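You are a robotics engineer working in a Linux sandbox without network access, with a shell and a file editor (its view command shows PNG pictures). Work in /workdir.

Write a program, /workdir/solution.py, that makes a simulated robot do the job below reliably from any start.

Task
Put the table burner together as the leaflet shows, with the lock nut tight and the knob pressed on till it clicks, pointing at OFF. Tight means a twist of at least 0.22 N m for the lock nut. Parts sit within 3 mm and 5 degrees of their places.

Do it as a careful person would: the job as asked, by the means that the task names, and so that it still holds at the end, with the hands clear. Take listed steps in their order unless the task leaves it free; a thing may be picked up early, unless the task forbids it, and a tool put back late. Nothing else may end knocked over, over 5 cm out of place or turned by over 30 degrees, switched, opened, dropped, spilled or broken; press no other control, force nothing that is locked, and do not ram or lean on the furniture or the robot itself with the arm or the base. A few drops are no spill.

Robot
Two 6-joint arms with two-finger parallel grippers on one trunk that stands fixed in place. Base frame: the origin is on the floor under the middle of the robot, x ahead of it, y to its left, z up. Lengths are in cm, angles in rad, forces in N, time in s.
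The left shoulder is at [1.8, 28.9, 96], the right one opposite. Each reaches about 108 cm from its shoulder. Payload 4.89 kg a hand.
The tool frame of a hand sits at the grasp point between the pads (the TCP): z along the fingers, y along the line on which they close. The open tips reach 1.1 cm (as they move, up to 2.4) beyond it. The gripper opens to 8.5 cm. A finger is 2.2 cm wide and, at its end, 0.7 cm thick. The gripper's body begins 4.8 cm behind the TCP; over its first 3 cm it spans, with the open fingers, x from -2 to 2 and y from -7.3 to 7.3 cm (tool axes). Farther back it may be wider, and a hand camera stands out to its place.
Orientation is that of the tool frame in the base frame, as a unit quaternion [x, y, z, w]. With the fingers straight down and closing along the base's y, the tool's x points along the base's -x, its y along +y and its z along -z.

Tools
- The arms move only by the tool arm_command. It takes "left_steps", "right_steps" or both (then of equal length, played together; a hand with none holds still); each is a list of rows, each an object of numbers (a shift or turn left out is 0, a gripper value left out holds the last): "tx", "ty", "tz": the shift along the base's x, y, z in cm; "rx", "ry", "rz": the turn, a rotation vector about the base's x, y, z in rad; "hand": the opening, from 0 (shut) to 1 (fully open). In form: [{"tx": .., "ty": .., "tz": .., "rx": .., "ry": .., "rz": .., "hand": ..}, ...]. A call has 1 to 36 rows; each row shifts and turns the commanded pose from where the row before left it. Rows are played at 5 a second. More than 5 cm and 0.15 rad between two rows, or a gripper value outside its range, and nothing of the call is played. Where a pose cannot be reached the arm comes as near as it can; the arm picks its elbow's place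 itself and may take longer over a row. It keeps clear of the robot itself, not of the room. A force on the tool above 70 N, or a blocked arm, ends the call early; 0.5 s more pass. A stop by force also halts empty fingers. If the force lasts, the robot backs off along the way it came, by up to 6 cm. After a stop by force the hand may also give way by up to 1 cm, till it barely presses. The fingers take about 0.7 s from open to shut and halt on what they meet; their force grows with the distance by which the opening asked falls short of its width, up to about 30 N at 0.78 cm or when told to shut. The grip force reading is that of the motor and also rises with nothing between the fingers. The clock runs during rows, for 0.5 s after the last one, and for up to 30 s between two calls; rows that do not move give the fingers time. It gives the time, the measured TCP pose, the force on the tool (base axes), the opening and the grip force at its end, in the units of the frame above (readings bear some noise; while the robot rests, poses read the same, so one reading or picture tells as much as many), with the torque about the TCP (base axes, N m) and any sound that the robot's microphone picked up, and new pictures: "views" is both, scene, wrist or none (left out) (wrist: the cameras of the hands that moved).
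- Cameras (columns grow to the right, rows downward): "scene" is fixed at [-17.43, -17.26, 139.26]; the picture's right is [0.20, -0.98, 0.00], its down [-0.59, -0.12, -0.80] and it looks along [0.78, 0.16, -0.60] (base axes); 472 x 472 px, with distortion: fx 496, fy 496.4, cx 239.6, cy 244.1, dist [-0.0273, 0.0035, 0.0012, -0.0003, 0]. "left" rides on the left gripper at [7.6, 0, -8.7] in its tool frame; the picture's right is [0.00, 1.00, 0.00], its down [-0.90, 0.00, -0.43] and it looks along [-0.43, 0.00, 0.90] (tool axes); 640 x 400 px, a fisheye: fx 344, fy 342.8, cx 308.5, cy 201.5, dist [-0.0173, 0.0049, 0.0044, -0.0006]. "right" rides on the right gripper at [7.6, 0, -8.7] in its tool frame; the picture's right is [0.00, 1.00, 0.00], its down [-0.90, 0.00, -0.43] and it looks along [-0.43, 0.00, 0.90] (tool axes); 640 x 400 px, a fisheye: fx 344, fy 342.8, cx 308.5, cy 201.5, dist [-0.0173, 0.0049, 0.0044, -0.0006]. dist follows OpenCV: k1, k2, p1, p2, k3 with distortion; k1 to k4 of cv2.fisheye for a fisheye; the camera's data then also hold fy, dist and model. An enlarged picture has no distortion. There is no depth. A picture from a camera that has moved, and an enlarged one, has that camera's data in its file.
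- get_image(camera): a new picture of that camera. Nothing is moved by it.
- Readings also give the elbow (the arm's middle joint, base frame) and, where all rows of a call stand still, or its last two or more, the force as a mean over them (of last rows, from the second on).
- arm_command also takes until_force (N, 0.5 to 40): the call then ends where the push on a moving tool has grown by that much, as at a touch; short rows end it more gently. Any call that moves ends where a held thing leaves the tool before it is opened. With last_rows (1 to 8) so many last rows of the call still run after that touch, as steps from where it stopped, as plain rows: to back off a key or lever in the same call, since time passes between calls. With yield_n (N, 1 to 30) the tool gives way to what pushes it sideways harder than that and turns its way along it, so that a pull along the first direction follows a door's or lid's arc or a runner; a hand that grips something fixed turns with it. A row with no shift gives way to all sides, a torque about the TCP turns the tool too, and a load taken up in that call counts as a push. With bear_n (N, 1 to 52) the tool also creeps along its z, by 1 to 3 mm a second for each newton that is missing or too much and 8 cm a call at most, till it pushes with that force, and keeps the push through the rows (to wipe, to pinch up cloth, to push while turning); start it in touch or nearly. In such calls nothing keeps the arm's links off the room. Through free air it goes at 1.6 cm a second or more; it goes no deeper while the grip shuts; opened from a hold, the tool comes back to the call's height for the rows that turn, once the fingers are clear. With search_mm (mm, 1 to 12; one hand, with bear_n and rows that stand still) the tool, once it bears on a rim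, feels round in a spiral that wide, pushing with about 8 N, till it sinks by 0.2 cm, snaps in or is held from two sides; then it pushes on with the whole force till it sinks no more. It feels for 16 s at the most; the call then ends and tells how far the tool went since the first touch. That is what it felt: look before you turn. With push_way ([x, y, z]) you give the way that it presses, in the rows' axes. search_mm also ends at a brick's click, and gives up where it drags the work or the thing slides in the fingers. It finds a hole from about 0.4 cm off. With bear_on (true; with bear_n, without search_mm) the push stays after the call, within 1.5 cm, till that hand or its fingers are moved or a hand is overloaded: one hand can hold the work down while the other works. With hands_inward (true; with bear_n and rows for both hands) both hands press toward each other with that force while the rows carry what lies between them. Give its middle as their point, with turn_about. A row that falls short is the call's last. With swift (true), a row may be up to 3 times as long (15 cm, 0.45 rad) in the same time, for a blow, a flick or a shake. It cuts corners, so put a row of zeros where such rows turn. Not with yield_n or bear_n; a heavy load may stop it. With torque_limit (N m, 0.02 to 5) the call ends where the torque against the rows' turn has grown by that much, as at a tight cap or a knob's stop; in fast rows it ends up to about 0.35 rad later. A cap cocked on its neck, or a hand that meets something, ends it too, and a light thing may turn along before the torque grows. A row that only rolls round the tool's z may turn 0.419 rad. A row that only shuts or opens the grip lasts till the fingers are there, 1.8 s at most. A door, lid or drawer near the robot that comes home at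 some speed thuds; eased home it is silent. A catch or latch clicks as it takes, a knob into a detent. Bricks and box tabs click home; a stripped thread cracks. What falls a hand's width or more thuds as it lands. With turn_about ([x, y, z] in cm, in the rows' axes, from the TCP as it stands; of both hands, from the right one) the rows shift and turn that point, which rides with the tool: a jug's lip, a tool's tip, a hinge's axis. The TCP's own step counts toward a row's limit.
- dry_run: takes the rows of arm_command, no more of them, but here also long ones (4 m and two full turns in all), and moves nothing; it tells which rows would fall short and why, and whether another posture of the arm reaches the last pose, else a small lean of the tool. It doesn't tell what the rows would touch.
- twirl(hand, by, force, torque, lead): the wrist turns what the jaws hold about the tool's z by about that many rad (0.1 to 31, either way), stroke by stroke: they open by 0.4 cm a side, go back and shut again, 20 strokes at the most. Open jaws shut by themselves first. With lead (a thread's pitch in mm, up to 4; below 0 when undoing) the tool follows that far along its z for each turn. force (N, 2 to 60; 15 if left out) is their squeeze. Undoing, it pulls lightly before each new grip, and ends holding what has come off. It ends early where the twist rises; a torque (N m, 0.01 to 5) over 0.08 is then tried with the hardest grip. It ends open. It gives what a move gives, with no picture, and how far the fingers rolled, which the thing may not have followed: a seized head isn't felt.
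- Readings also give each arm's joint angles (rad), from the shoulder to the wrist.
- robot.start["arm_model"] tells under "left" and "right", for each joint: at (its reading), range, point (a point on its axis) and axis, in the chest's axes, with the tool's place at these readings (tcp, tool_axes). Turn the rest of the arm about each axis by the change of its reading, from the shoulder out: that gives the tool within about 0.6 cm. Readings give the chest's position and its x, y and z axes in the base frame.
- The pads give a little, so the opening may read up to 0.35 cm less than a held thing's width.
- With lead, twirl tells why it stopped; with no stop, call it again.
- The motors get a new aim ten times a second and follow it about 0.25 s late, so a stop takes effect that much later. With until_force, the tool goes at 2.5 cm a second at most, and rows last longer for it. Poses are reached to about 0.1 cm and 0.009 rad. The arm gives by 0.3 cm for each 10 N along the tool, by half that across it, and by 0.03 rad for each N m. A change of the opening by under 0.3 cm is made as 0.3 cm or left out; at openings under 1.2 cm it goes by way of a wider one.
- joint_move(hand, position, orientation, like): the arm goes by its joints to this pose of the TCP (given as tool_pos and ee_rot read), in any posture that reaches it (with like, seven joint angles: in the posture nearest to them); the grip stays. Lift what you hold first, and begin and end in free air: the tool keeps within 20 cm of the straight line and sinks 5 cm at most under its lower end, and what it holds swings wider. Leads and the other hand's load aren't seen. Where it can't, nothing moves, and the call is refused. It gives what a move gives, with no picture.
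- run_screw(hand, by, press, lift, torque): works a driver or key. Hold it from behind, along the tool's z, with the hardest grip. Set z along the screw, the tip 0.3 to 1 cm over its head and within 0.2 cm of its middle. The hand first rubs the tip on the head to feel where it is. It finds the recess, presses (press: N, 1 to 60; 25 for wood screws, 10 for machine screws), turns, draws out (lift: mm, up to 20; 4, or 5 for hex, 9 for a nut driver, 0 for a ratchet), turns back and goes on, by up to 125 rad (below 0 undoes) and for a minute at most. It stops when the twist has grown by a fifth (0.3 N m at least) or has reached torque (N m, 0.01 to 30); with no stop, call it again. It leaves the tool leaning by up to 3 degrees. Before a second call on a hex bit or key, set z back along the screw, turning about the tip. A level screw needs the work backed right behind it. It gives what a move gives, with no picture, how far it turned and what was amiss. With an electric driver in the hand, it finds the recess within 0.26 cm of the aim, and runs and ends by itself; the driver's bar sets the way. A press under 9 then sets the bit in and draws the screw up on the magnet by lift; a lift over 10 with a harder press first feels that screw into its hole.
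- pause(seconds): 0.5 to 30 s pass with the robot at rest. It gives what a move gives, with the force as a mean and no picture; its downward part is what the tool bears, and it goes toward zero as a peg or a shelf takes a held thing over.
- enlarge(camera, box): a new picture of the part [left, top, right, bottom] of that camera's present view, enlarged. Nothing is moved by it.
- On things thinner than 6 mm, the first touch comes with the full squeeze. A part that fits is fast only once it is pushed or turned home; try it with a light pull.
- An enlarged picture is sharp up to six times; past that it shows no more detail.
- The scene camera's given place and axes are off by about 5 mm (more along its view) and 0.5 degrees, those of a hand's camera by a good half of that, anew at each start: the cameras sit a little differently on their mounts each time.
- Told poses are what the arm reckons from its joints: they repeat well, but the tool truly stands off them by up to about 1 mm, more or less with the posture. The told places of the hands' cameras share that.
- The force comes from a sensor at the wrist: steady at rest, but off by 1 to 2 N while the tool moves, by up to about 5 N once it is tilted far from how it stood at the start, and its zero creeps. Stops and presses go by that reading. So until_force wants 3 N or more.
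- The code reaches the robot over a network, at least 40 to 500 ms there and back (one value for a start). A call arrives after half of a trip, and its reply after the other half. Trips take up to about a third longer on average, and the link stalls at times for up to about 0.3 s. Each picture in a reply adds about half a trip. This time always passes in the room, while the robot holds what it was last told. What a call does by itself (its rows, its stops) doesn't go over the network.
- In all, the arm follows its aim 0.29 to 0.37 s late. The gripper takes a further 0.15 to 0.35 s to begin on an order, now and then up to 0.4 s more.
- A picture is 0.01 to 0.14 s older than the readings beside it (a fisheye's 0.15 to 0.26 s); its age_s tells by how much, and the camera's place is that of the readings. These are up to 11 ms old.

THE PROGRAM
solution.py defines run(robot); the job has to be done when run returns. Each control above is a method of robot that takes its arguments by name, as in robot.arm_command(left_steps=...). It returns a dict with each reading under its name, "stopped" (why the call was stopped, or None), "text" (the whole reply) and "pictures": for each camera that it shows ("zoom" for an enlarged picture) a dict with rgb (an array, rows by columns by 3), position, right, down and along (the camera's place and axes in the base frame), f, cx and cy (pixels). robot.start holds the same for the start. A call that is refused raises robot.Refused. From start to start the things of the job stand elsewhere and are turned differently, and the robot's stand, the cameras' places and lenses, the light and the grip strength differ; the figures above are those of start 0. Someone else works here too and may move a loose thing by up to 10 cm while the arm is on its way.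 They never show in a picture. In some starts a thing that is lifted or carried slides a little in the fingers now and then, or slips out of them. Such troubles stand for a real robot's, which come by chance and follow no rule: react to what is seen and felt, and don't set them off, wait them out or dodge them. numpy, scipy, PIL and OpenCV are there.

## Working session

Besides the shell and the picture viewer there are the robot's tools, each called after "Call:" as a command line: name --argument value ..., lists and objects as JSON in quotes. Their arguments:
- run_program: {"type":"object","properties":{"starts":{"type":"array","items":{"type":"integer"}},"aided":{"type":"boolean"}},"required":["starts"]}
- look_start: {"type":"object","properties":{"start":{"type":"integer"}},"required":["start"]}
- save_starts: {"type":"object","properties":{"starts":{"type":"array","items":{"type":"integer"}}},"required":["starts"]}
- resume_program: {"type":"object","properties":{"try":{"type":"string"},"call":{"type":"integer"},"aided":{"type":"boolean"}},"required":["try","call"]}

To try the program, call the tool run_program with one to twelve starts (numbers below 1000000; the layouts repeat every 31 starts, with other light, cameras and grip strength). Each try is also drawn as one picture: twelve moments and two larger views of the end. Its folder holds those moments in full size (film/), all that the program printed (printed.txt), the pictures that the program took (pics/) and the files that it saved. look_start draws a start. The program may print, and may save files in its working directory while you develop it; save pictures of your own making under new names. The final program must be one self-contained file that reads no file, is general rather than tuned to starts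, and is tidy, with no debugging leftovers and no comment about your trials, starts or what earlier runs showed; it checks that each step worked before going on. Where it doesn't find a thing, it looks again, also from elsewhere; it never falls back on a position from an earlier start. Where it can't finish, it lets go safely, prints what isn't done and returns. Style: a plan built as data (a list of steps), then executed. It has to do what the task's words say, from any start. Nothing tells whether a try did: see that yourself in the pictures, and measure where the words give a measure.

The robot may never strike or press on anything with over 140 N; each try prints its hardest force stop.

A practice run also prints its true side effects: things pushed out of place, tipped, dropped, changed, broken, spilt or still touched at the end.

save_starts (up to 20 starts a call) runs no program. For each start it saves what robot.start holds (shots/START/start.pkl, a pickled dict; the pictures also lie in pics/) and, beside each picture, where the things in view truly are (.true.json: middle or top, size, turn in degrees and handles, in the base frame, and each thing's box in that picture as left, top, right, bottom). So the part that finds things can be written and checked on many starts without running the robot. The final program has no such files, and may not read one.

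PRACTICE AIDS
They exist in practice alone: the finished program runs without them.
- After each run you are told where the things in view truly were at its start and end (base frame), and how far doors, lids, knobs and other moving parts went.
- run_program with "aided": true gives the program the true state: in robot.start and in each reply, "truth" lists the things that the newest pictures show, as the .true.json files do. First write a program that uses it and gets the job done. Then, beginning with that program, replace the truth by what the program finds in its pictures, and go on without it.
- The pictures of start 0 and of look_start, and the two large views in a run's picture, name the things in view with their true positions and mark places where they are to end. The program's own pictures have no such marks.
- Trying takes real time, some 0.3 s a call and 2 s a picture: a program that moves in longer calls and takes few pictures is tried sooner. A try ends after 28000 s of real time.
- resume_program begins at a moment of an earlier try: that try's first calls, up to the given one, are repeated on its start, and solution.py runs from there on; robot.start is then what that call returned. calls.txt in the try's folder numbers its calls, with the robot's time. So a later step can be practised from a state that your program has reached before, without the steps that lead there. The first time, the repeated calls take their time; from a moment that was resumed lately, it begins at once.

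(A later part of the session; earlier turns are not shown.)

View /workdir/work/sheet0.png

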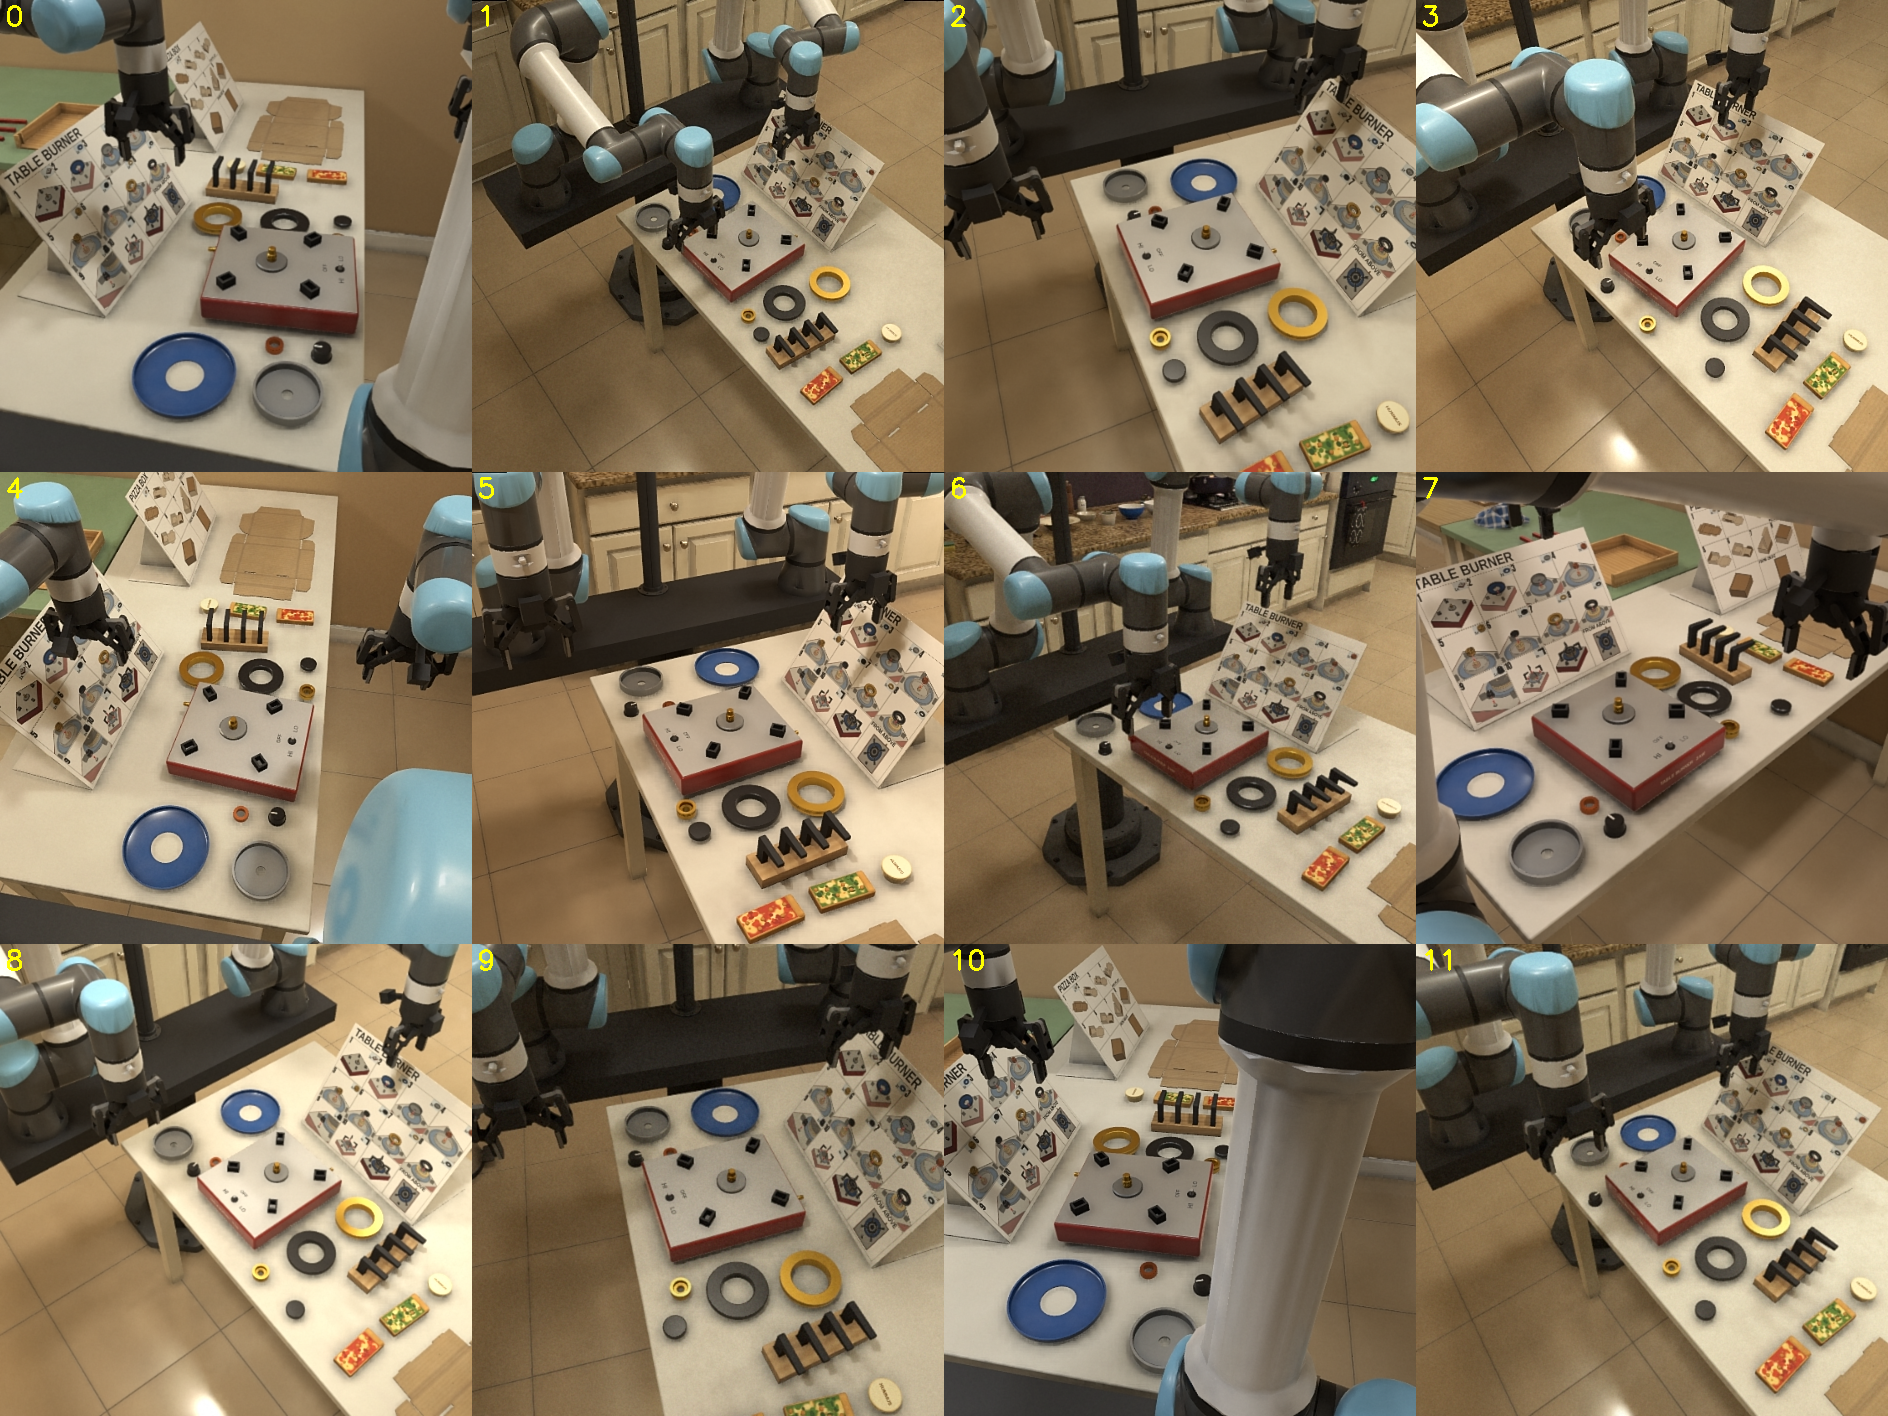

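View /workdir/work/sheet1.png

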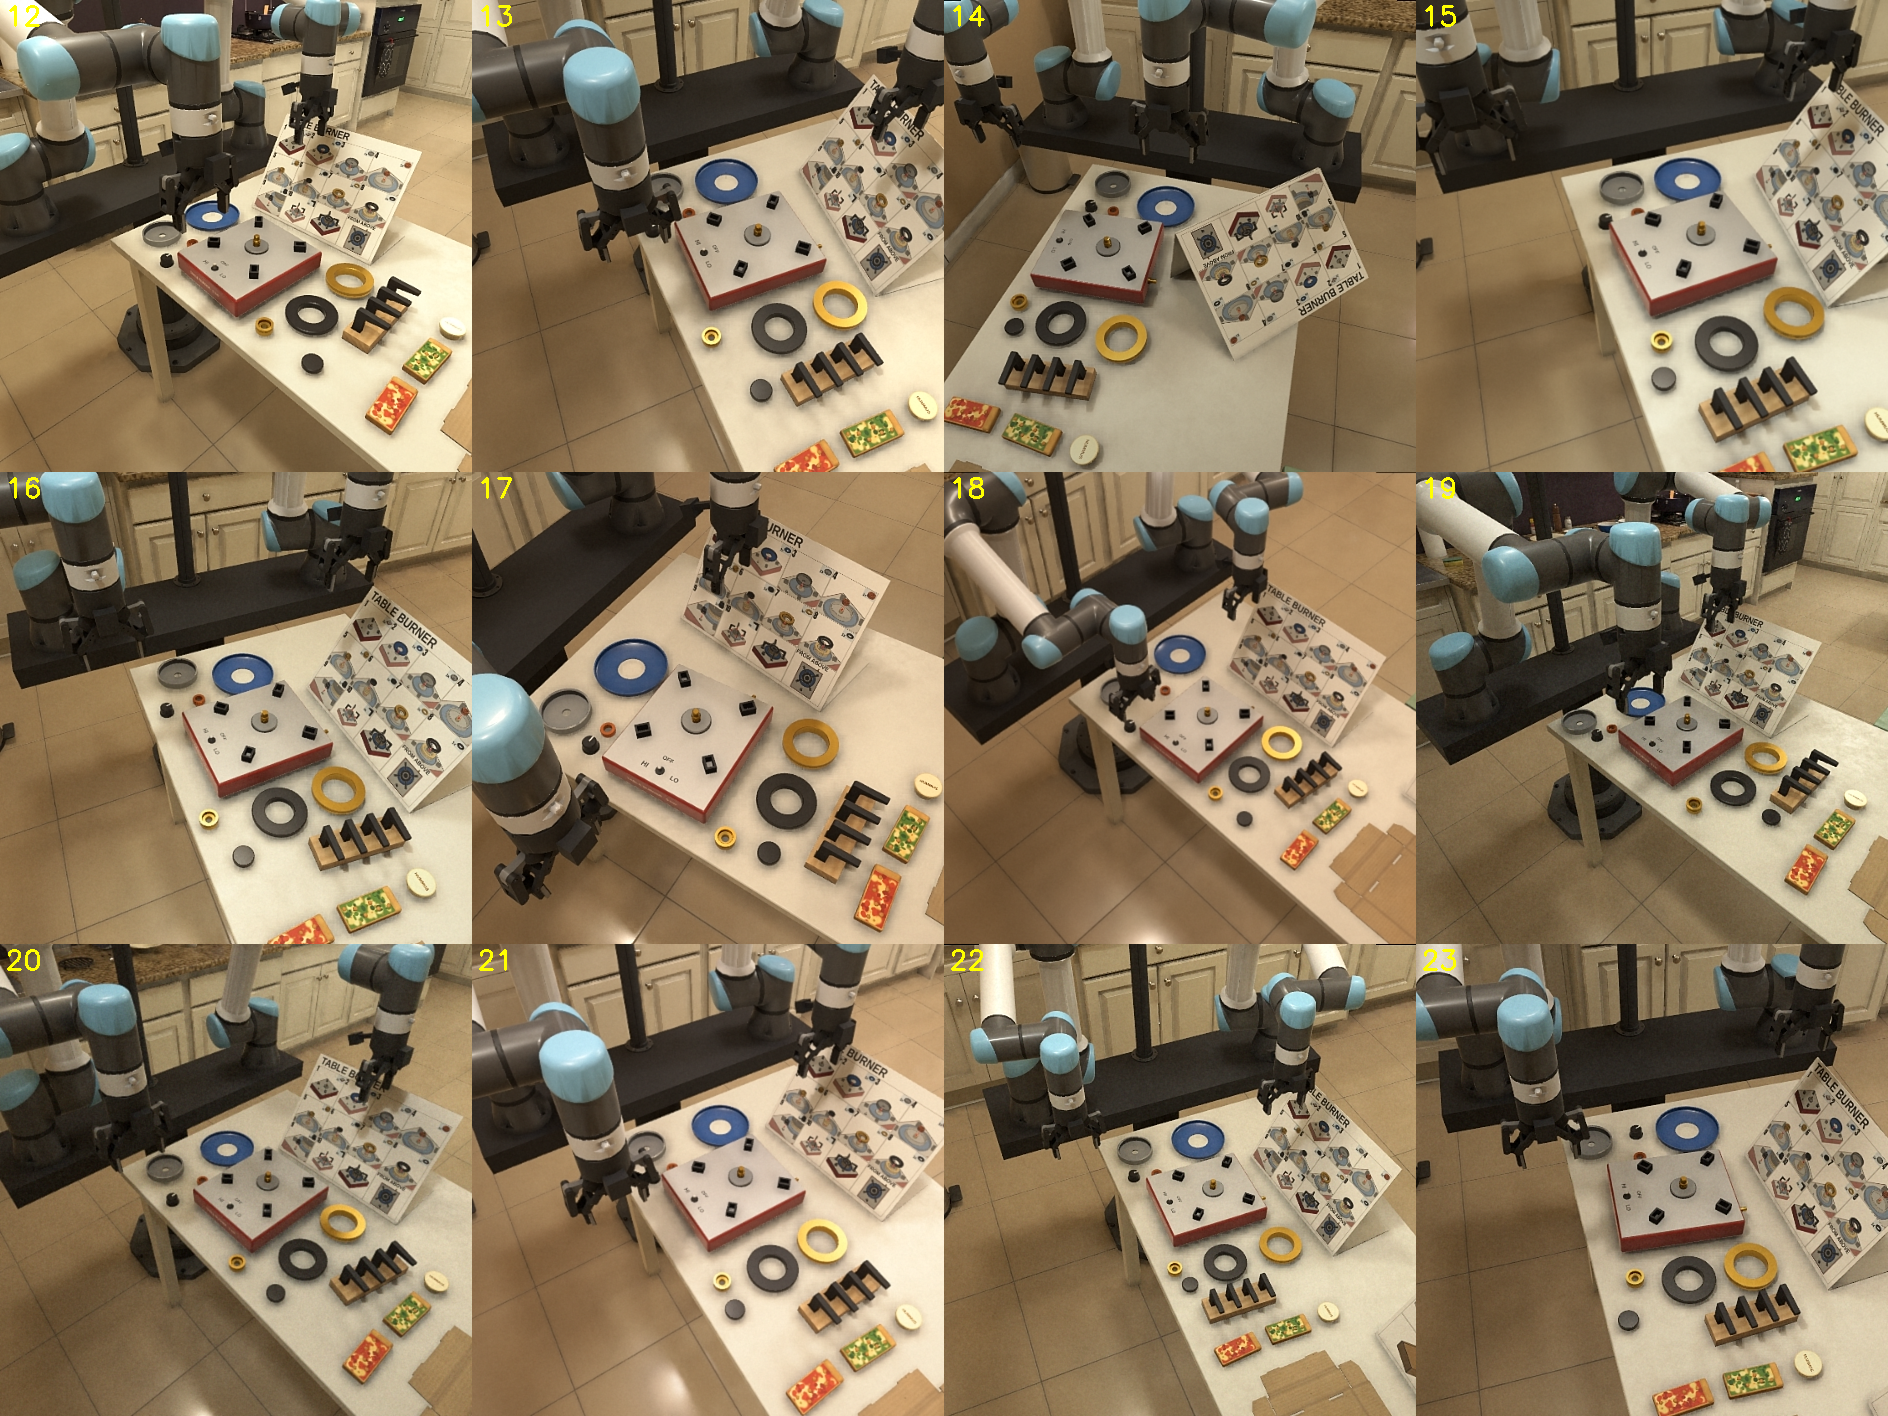

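View /workdir/work/sheet2.png

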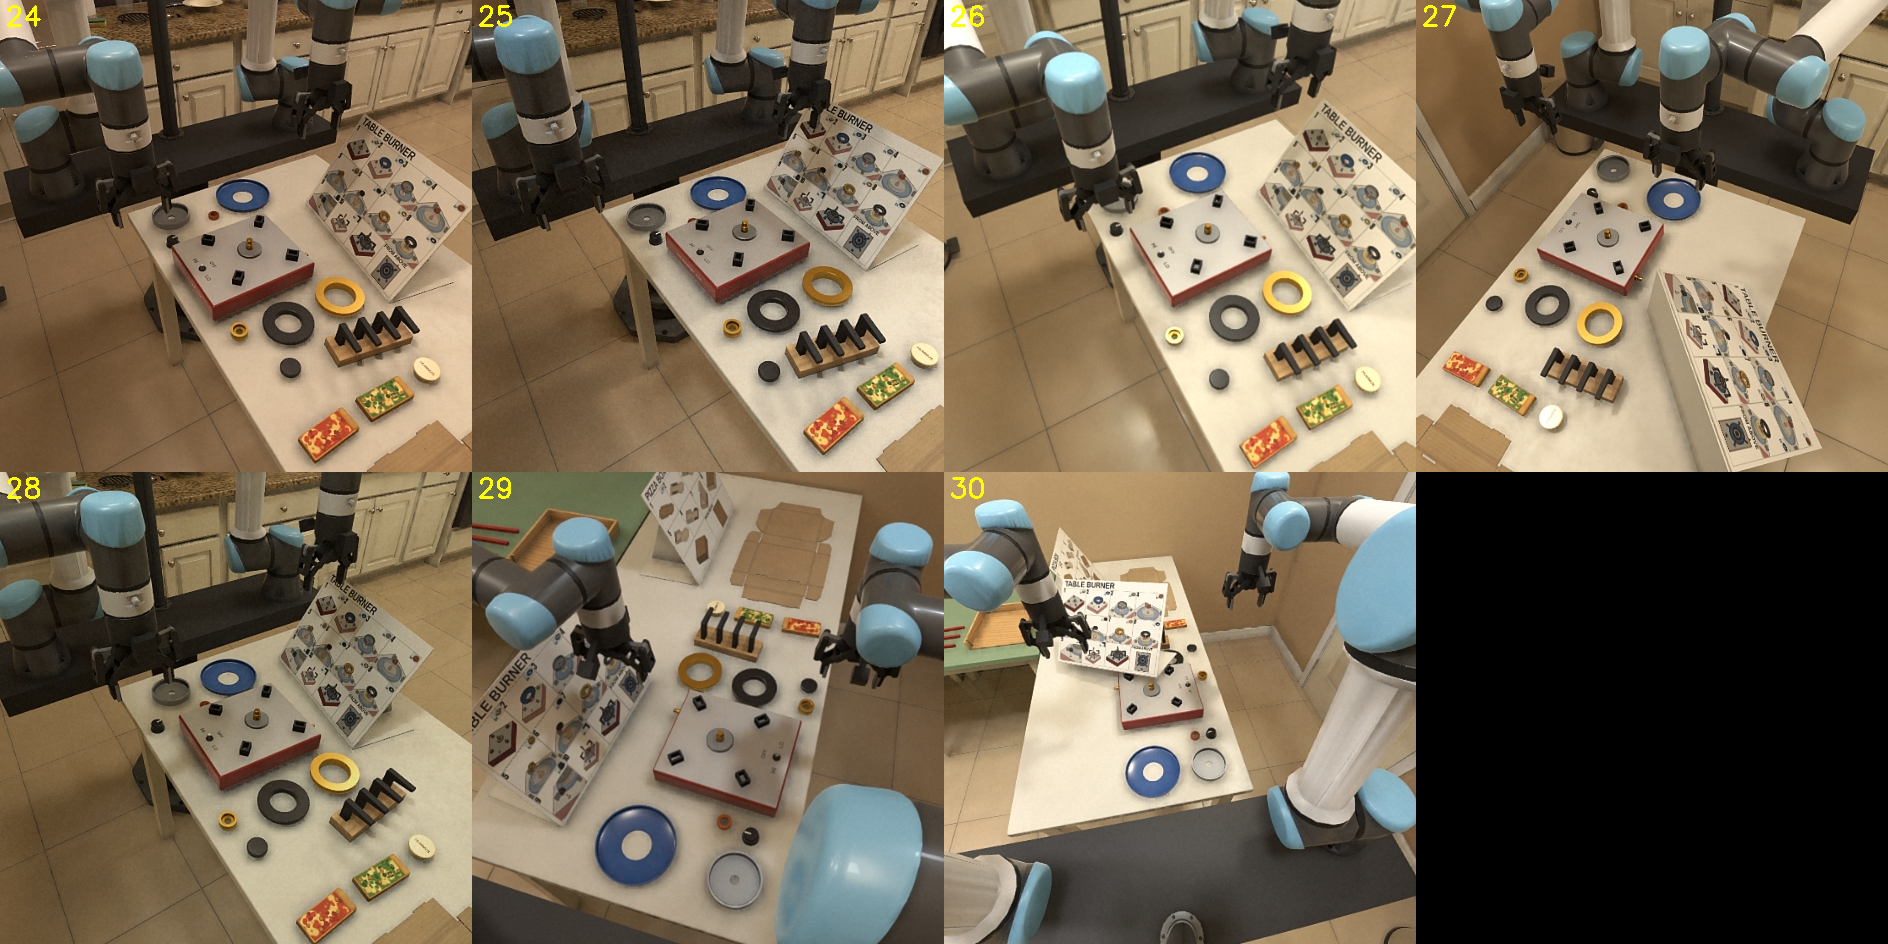

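```bash
cd /workdir; cat > solution.py <<'E'
import numpy as np, cv2
def run(robot):
    def sv(n,r,c='zoom'):
        p=r['pictures'][c]
        print(n,{k:(v if k!='rgb' else v.shape) for k,v in p.items()})
        cv2.imwrite(n+'.png',p['rgb'][...,::-1])
    r=robot.arm_command(left_steps=[{'tz':4,'tx':-2}]*5)
    print(r['text']); print(r.keys())
    sv('L_all',robot.enlarge(camera='scene',box=[0,40,230,270]))
    for i,b in enumerate([[0,60,110,170],[80,45,190,155],[0,150,110,260],[90,120,200,230],[130,60,230,160],[130,130,230,230]]):
        sv(f'L{i}',robot.enlarge(camera='scene',box=b))
    r=robot.enlarge(camera='scene',box=[100,190,320,350]); sv('body',r); print(r['text'])
    sv('parts',robot.enlarge(camera='scene',box=[200,130,400,280]))
    sv('parts2',robot.enlarge(camera='scene',box=[10,260,240,430]))
E
```

```text
(no output)
```

Call:
run_program --starts '[7]' --aided true

```text
start 7: the program ran to its end; ended at 4 s after 11 calls; force stops 0; side effects: none; picture: runs/003_start7/film.png
truly, at the start (base frame, cm): burner body middle [55.4, -6.2, 78.8], turned 1.0 degrees; pan support middle [89.9, -6.3, 78.1], turned 174.0 degrees; pan support middle [90.3, -1.9, 78.1], turned 174.0 degrees; pan support middle [90.8, 2.5, 78.1], turned 174.0 degrees; pan support middle [91.2, 6.9, 78.1], turned 174.0 degrees; drip dish middle [31.1, 2.0, 74.7], turned 8.0 degrees; burner base middle [29.7, -17.5, 75.0], turned 19.0 degrees; small flame crown middle [71.7, -18.0, 75.0], turned 20.0 degrees; small enamel disc middle [85.3, -20.5, 74.7], turned -31.0 degrees; large flame crown middle [75.7, 6.0, 75.0], turned 0.0 degrees; enamel ring middle [76.6, -7.4, 74.7], turned -3.0 degrees; lock nut middle [40.3, -14.4, 74.6],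 turned -3.0 degrees; gas knob middle [40.2, -20.7, 75.1], turned 3.0 degrees; leaflet middle [58.0, 26.4, 87.3], turned 1.0 degrees
truly, at the end (base frame, cm): burner body middle [55.4, -6.2, 78.8], turned 1.0 degrees; pan support middle [89.9, -6.3, 78.1], turned 174.0 degrees; pan support middle [90.3, -1.9, 78.1], turned 174.0 degrees; pan support middle [90.8, 2.5, 78.1], turned 174.0 degrees; pan support middle [91.2, 6.9, 78.1], turned 174.0 degrees; drip dish middle [31.1, 2.0, 74.7], turned 8.0 degrees; burner base middle [29.7, -17.5, 75.0], turned 19.0 degrees; small flame crown middle [71.7, -18.0, 75.0], turned 20.0 degrees; small enamel disc middle [85.3, -20.5, 74.7], turned -31.0 degrees; large flame crown middle [75.7, 6.0, 75.0], turned 0.0 degrees; enamel ring middle [76.6, -7.4, 74.7], turned -3.0 degrees; lock nut middle [40.3, -14.4, 74.6], turned -3.0 degrees; gas knob middle [40.2, -20.7, 75.1], turned 3.0 degrees
0.5632,  0.5683, -0.5999]), 'f': 1099.5, 'cx': 491.4, 'cy': 419.0, 'age_s': 0.115, 'rgb': (472, 472, 3)}
L0 {'position': array([  3.78, -65.63, 138.63]), 'right': array([ 0.7103, -0.7039,  0.    ]), 'down': array([-0.4223, -0.4261, -0.8001]), 'along': array([ 0.5632,  0.5683, -0.5999]), 'f': 2283.0, 'cx': 1019.6, 'cy': 784.6, 'age_s': 0.079, 'rgb': (472, 472, 3)}
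L1 {'position': array([  3.78, -65.63, 138.63]), 'right': array([ 0.7103, -0.7039,  0.    ]), 'down': array([-0.4223, -0.4261, -0.8001]), 'along': array([ 0.5632,  0.5683, -0.5999]), 'f': 2295.1, 'cx': 681.9, 'cy': 849.9, 'age_s': 0.079, 'rgb': (472, 472, 3)}
L2 {'position': array([  3.78, -65.63, 138.63]), 'right': array([ 0.7103, -0.7039,  0.    ]), 'down': array([-0.4223, -0.4261, -0.8001]), 'along': array([ 0.5632,  0.5683, -0.5999]), 'f': 2295.1, 'cx': 1022.2, 'cy': 403.2, 'age_s': 0.069, 'rgb': (472, 472, 3)}
L3 {'position': array([  3.78, -65.63, 138.63]), 'right': array([ 0.7103, -0.7039,  0.    ]), 'down': array([-0.4223, -0.4261, -0.8001]), 'along': array([ 0.5632,  0.5683, -0.5999]), 'f': 2310.7, 'cx': 641.1, 'cy': 531.9, 'age_s': 0.089, 'rgb': (472, 472, 3)}
L4 {'position': array([  3.78, -65.63, 138.63]), 'right': array([ 0.7103, -0.7039,  0.    ]), 'down': array([-0.4223, -0.4261, -0.8001]), 'along': array([ 0.5632,  0.5683, -0.5999]), 'f': 2531.8, 'cx': 515.9, 'cy': 865.4, 'age_s': 0.109, 'rgb': (472, 472, 3)}
L5 {'position': array([  3.78, -65.63, 138.63]), 'right': array([ 0.7103, -0.7039,  0.    ]), 'down': array([-0.4223, -0.4261, -0.8001]), 'along': array([ 0.5632,  0.5683, -0.5999]), 'f': 2546.6, 'cx': 516.9, 'cy': 538.2, 'age_s': 0.109, 'rgb': (472, 472, 3)}
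body {'position': array([  3.78, -65.63, 138.63]), 'right': array([ 0.7103, -0.7039,  0.    ]), 'down': array([-0.4223, -0.4261, -0.8001]), 'along': array([ 0.5632,  0.5683, -0.5999]), 'f': 1158.9, 'cx': 299.5, 'cy': 180.5, 'age_s': 0.109, 'rgb': (472, 472, 3)}
2.14 times; it has an f, cx and cy of its own
parts {'position': array([  3.78, -65.63, 138.63]), 'right': array([ 0.7103, -0.7039,  0.    ]), 'down': array([-0.4223, -0.4261, -0.8001]), 'along': array([ 0.5632,  0.5683, -0.5999]), 'f': 1272.2, 'cx': 93.3, 'cy': 328.3, 'age_s': 0.099, 'rgb': (472, 472, 3)}
parts2 {'position': array([  3.78, -65.63, 138.63]), 'right': array([ 0.7103, -0.7039,  0.    ]), 'down': array([-0.4223, -0.4261, -0.8001]), 'along': array([ 0.5632,  0.5683, -0.5999]), 'f': 1103.1, 'cx': 471.0, 'cy': 29.3, 'age_s': 0.099, 'rgb': (472, 472, 3)}
```

```bash
cd /workdir/runs/003_start7; ls -R . | head -60; cat calls.txt; head -c 1500 printed.txt; python3 -c "
import cv2,numpy as np
I=[cv2.imread(f'L{i}.png') for i in range(6)]
cv2.imwrite('/workdir/work/a.png',np.vstack([np.hstack([I[0],I[1],I[4]]),np.hstack([I[2],I[3],I[5]])]))
I=[cv2.imread(f'{i}.png') for i in ['L_all','body','parts','parts2']]
cv2.imwrite('/workdir/work/b.png',np.vstack([np.hstack(I[:2]),np.hstack(I[2:])]))
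"
```

```text
.:
L0.png
L1.png
L2.png
L3.png
L4.png
L5.png
L_all.png
body.png
calls.txt
film
film.png
parts.png
parts2.png
pics
printed.txt
solution.py

./film:
00_0s.png
01_0s.png
02_0s.png
03_0s.png
04_0s.png
05_0s.png
06_4s.png
07_4s.png
08_4s.png
09_4s.png
10_4s.png
11_4s.png

./pics:
000_left.json
000_left.png
000_right.json
000_right.png
000_scene.json
000_scene.png
002_zoom.json
002_zoom.png
003_zoom.json
003_zoom.png
004_zoom.json
004_zoom.png
005_zoom.json
005_zoom.png
006_zoom.json
006_zoom.png
007_zoom.json
007_zoom.png
008_zoom.json
008_zoom.png
009_zoom.json
009_zoom.png
010_zoom.json
010_zoom.png
011_zoom.json
011_zoom.png
1 1.8 s arm_command
2 1.9 s enlarge
3 2.2 s enlarge
4 2.4 s enlarge
5 2.5 s enlarge
6 2.8 s enlarge
7 3.0 s enlarge
8 3.2 s enlarge
9 3.4 s enlarge
10 3.6 s enlarge
11 3.8 s enlarge
time_s: 1.8
left_tool_pos: [44.16, 14.43, 130.05]
left_ee_rot: [0.0, 1.0, -0.001, 0.002]
left_ft_force: [0.1, -0.3, -0.6]
left_wrist_torque: [0.05, 0.01, -0.02]
left_width: 8.51
left_gripper_force: 0.0
left_joint angles: [0.337, -0.021, 0.0, 1.18, 1.162, 1.571, 0.337]
left_elbow: [4.91, 41.61, 138.51]
right_tool_pos: [61.65, -37.99, 103.56]
right_ee_rot: [0.0, 1.0, -0.002, 0.0]
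right_ft_force: [-0.1, 0.1, -0.4]
right_wrist_torque: [-0.02, -0.02, 0.0]
right_width: 8.51
right_gripper_force: 0.1
right_joint angles: [-0.169, 0.148, 0.0, 1.688, 1.838, 1.574, -0.169]
right_elbow: [12.32, -42.4, 137.98]
left joints allow a turn about the tool's z of: [3.316, -2.618]
chest position: [0.0, 0.01, 95.98]
chest axes: [[1.0, 0.0, -0.0001], [0.0, 1.0, 0.0], [0.0001, 0.0, 1.0]]
dict_keys(['stopped', 'text', 'time_s', 'left_tool_pos', 'left_ee_rot', 'left_ft_force', 'left_wrist_torque', 'left_width', 'left_gripper_force', 'left_joint angles', 'left_elbow', 'right_tool_pos', 'right_ee_rot', 'right_ft_force', 'right_wrist_torque', 'right_width', 'right_gripper_force', 'right_joint angles', 'right_elbow', "left joints allow a turn about the tool's z of", 'chest position', 'chest axes', 'truth', 'pictures'])
L_all {'position': array([  3.78, -65.63, 138.63]), 'right': array([ 0.7103, -0.7039,  0.    ]), 'down': array([-0.4223, -0.4261, -0.8001]), 'along': array([ 0.5632,  0.5683, -0.5999]), 'f': 1099.5, 'cx': 491.4, 'cy': 419.0, 'age_s': 0.115, 'rgb': (472, 472, 3)}
L0 {'position': array([  3.78
```

View /workdir/work/a.png

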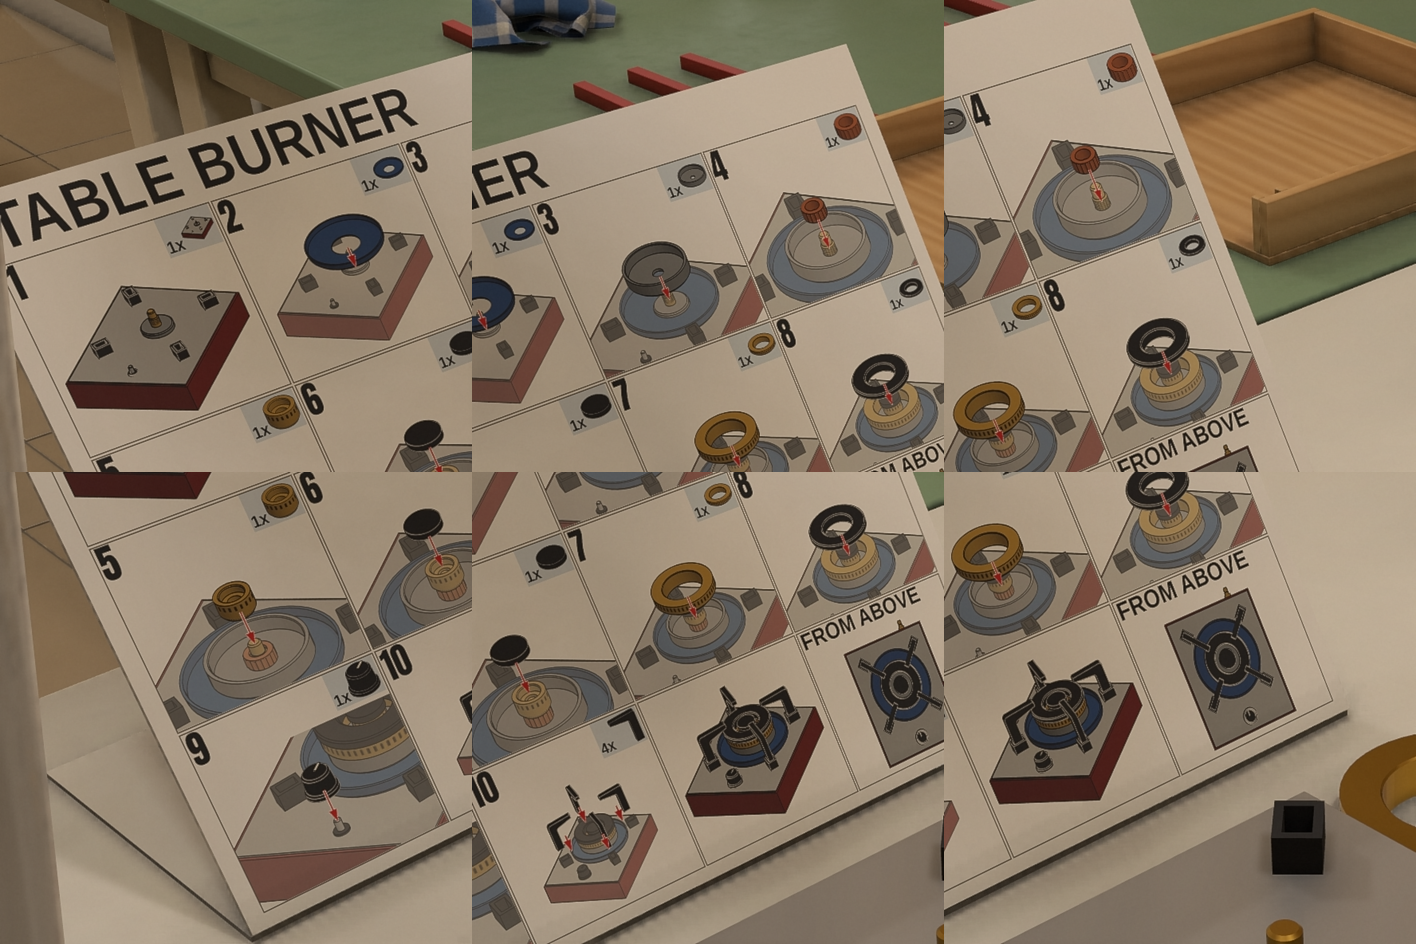

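View /workdir/work/b.png

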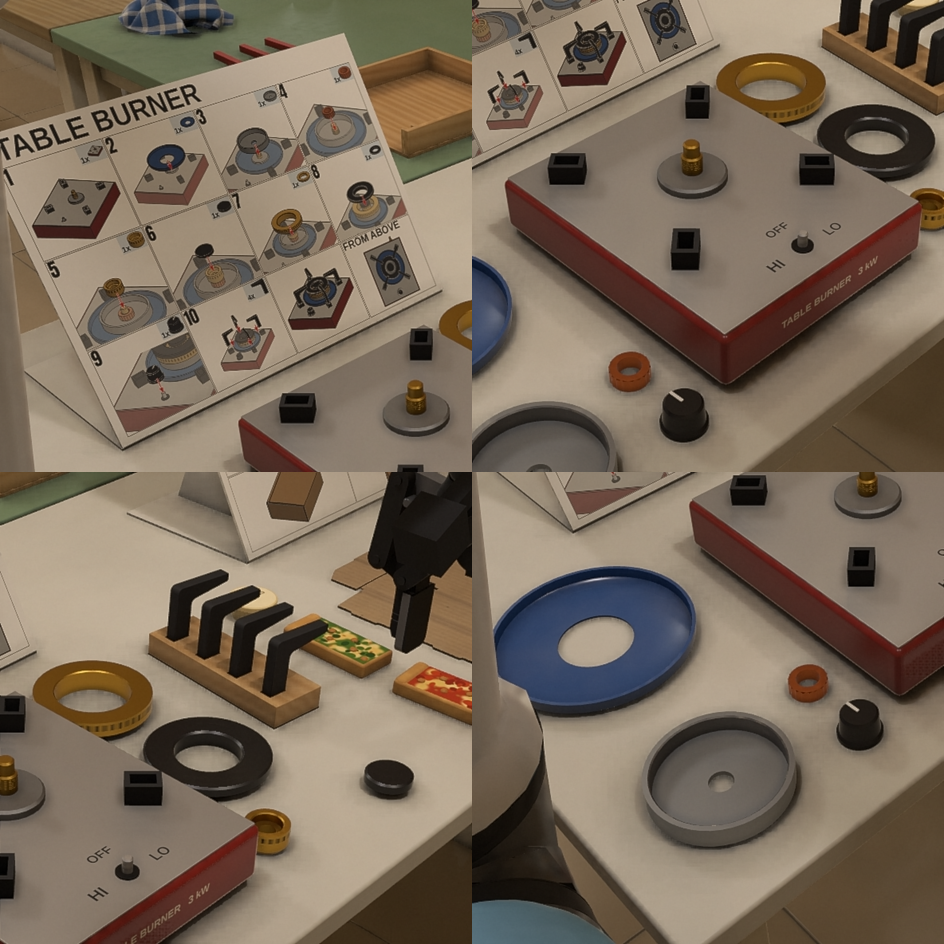

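Call:
look_start --start 30

```text
time_s: 0.0
left_tool_pos: [53.11, 17.95, 105.59]
left_ee_rot: [0.0, 1.0, 0.0, 0.001]
left_ft_force: [0.0, 0.0, 0.0]
left_wrist_torque: [0.0, 0.0, 0.0]
left_width: 8.52
left_gripper_force: 0.0
left_joint angles: [0.216, 0.068, 0.0, 1.724, 1.794, 1.571, 0.216]
left_elbow: [8.7, 40.7, 138.38]
right_tool_pos: [65.02, -32.79, 105.15]
right_ee_rot: [0.0, 1.0, 0.0, 0.0]
right_ft_force: [0.0, 0.0, 0.0]
right_wrist_torque: [0.0, 0.0, 0.0]
right_width: 8.52
right_gripper_force: 0.0
right_joint angles: [-0.072, 0.234, 0.0, 1.543, 1.777, 1.571, -0.072]
right_elbow: [15.8, -42.0, 137.3]
chest position: [-0.02, 0.0, 96.02]
chest axes: [[1.0, 0.0, 0.0], [0.0, 1.0, 0.0], [0.0, 0.0, 1.0]]
head pan, tilt: [-0.182, 0.969]
pictures: runs/004_start30/pics/000_scene.png, runs/004_start30/pics/000_right.png, runs/004_start30/pics/000_left.png
```

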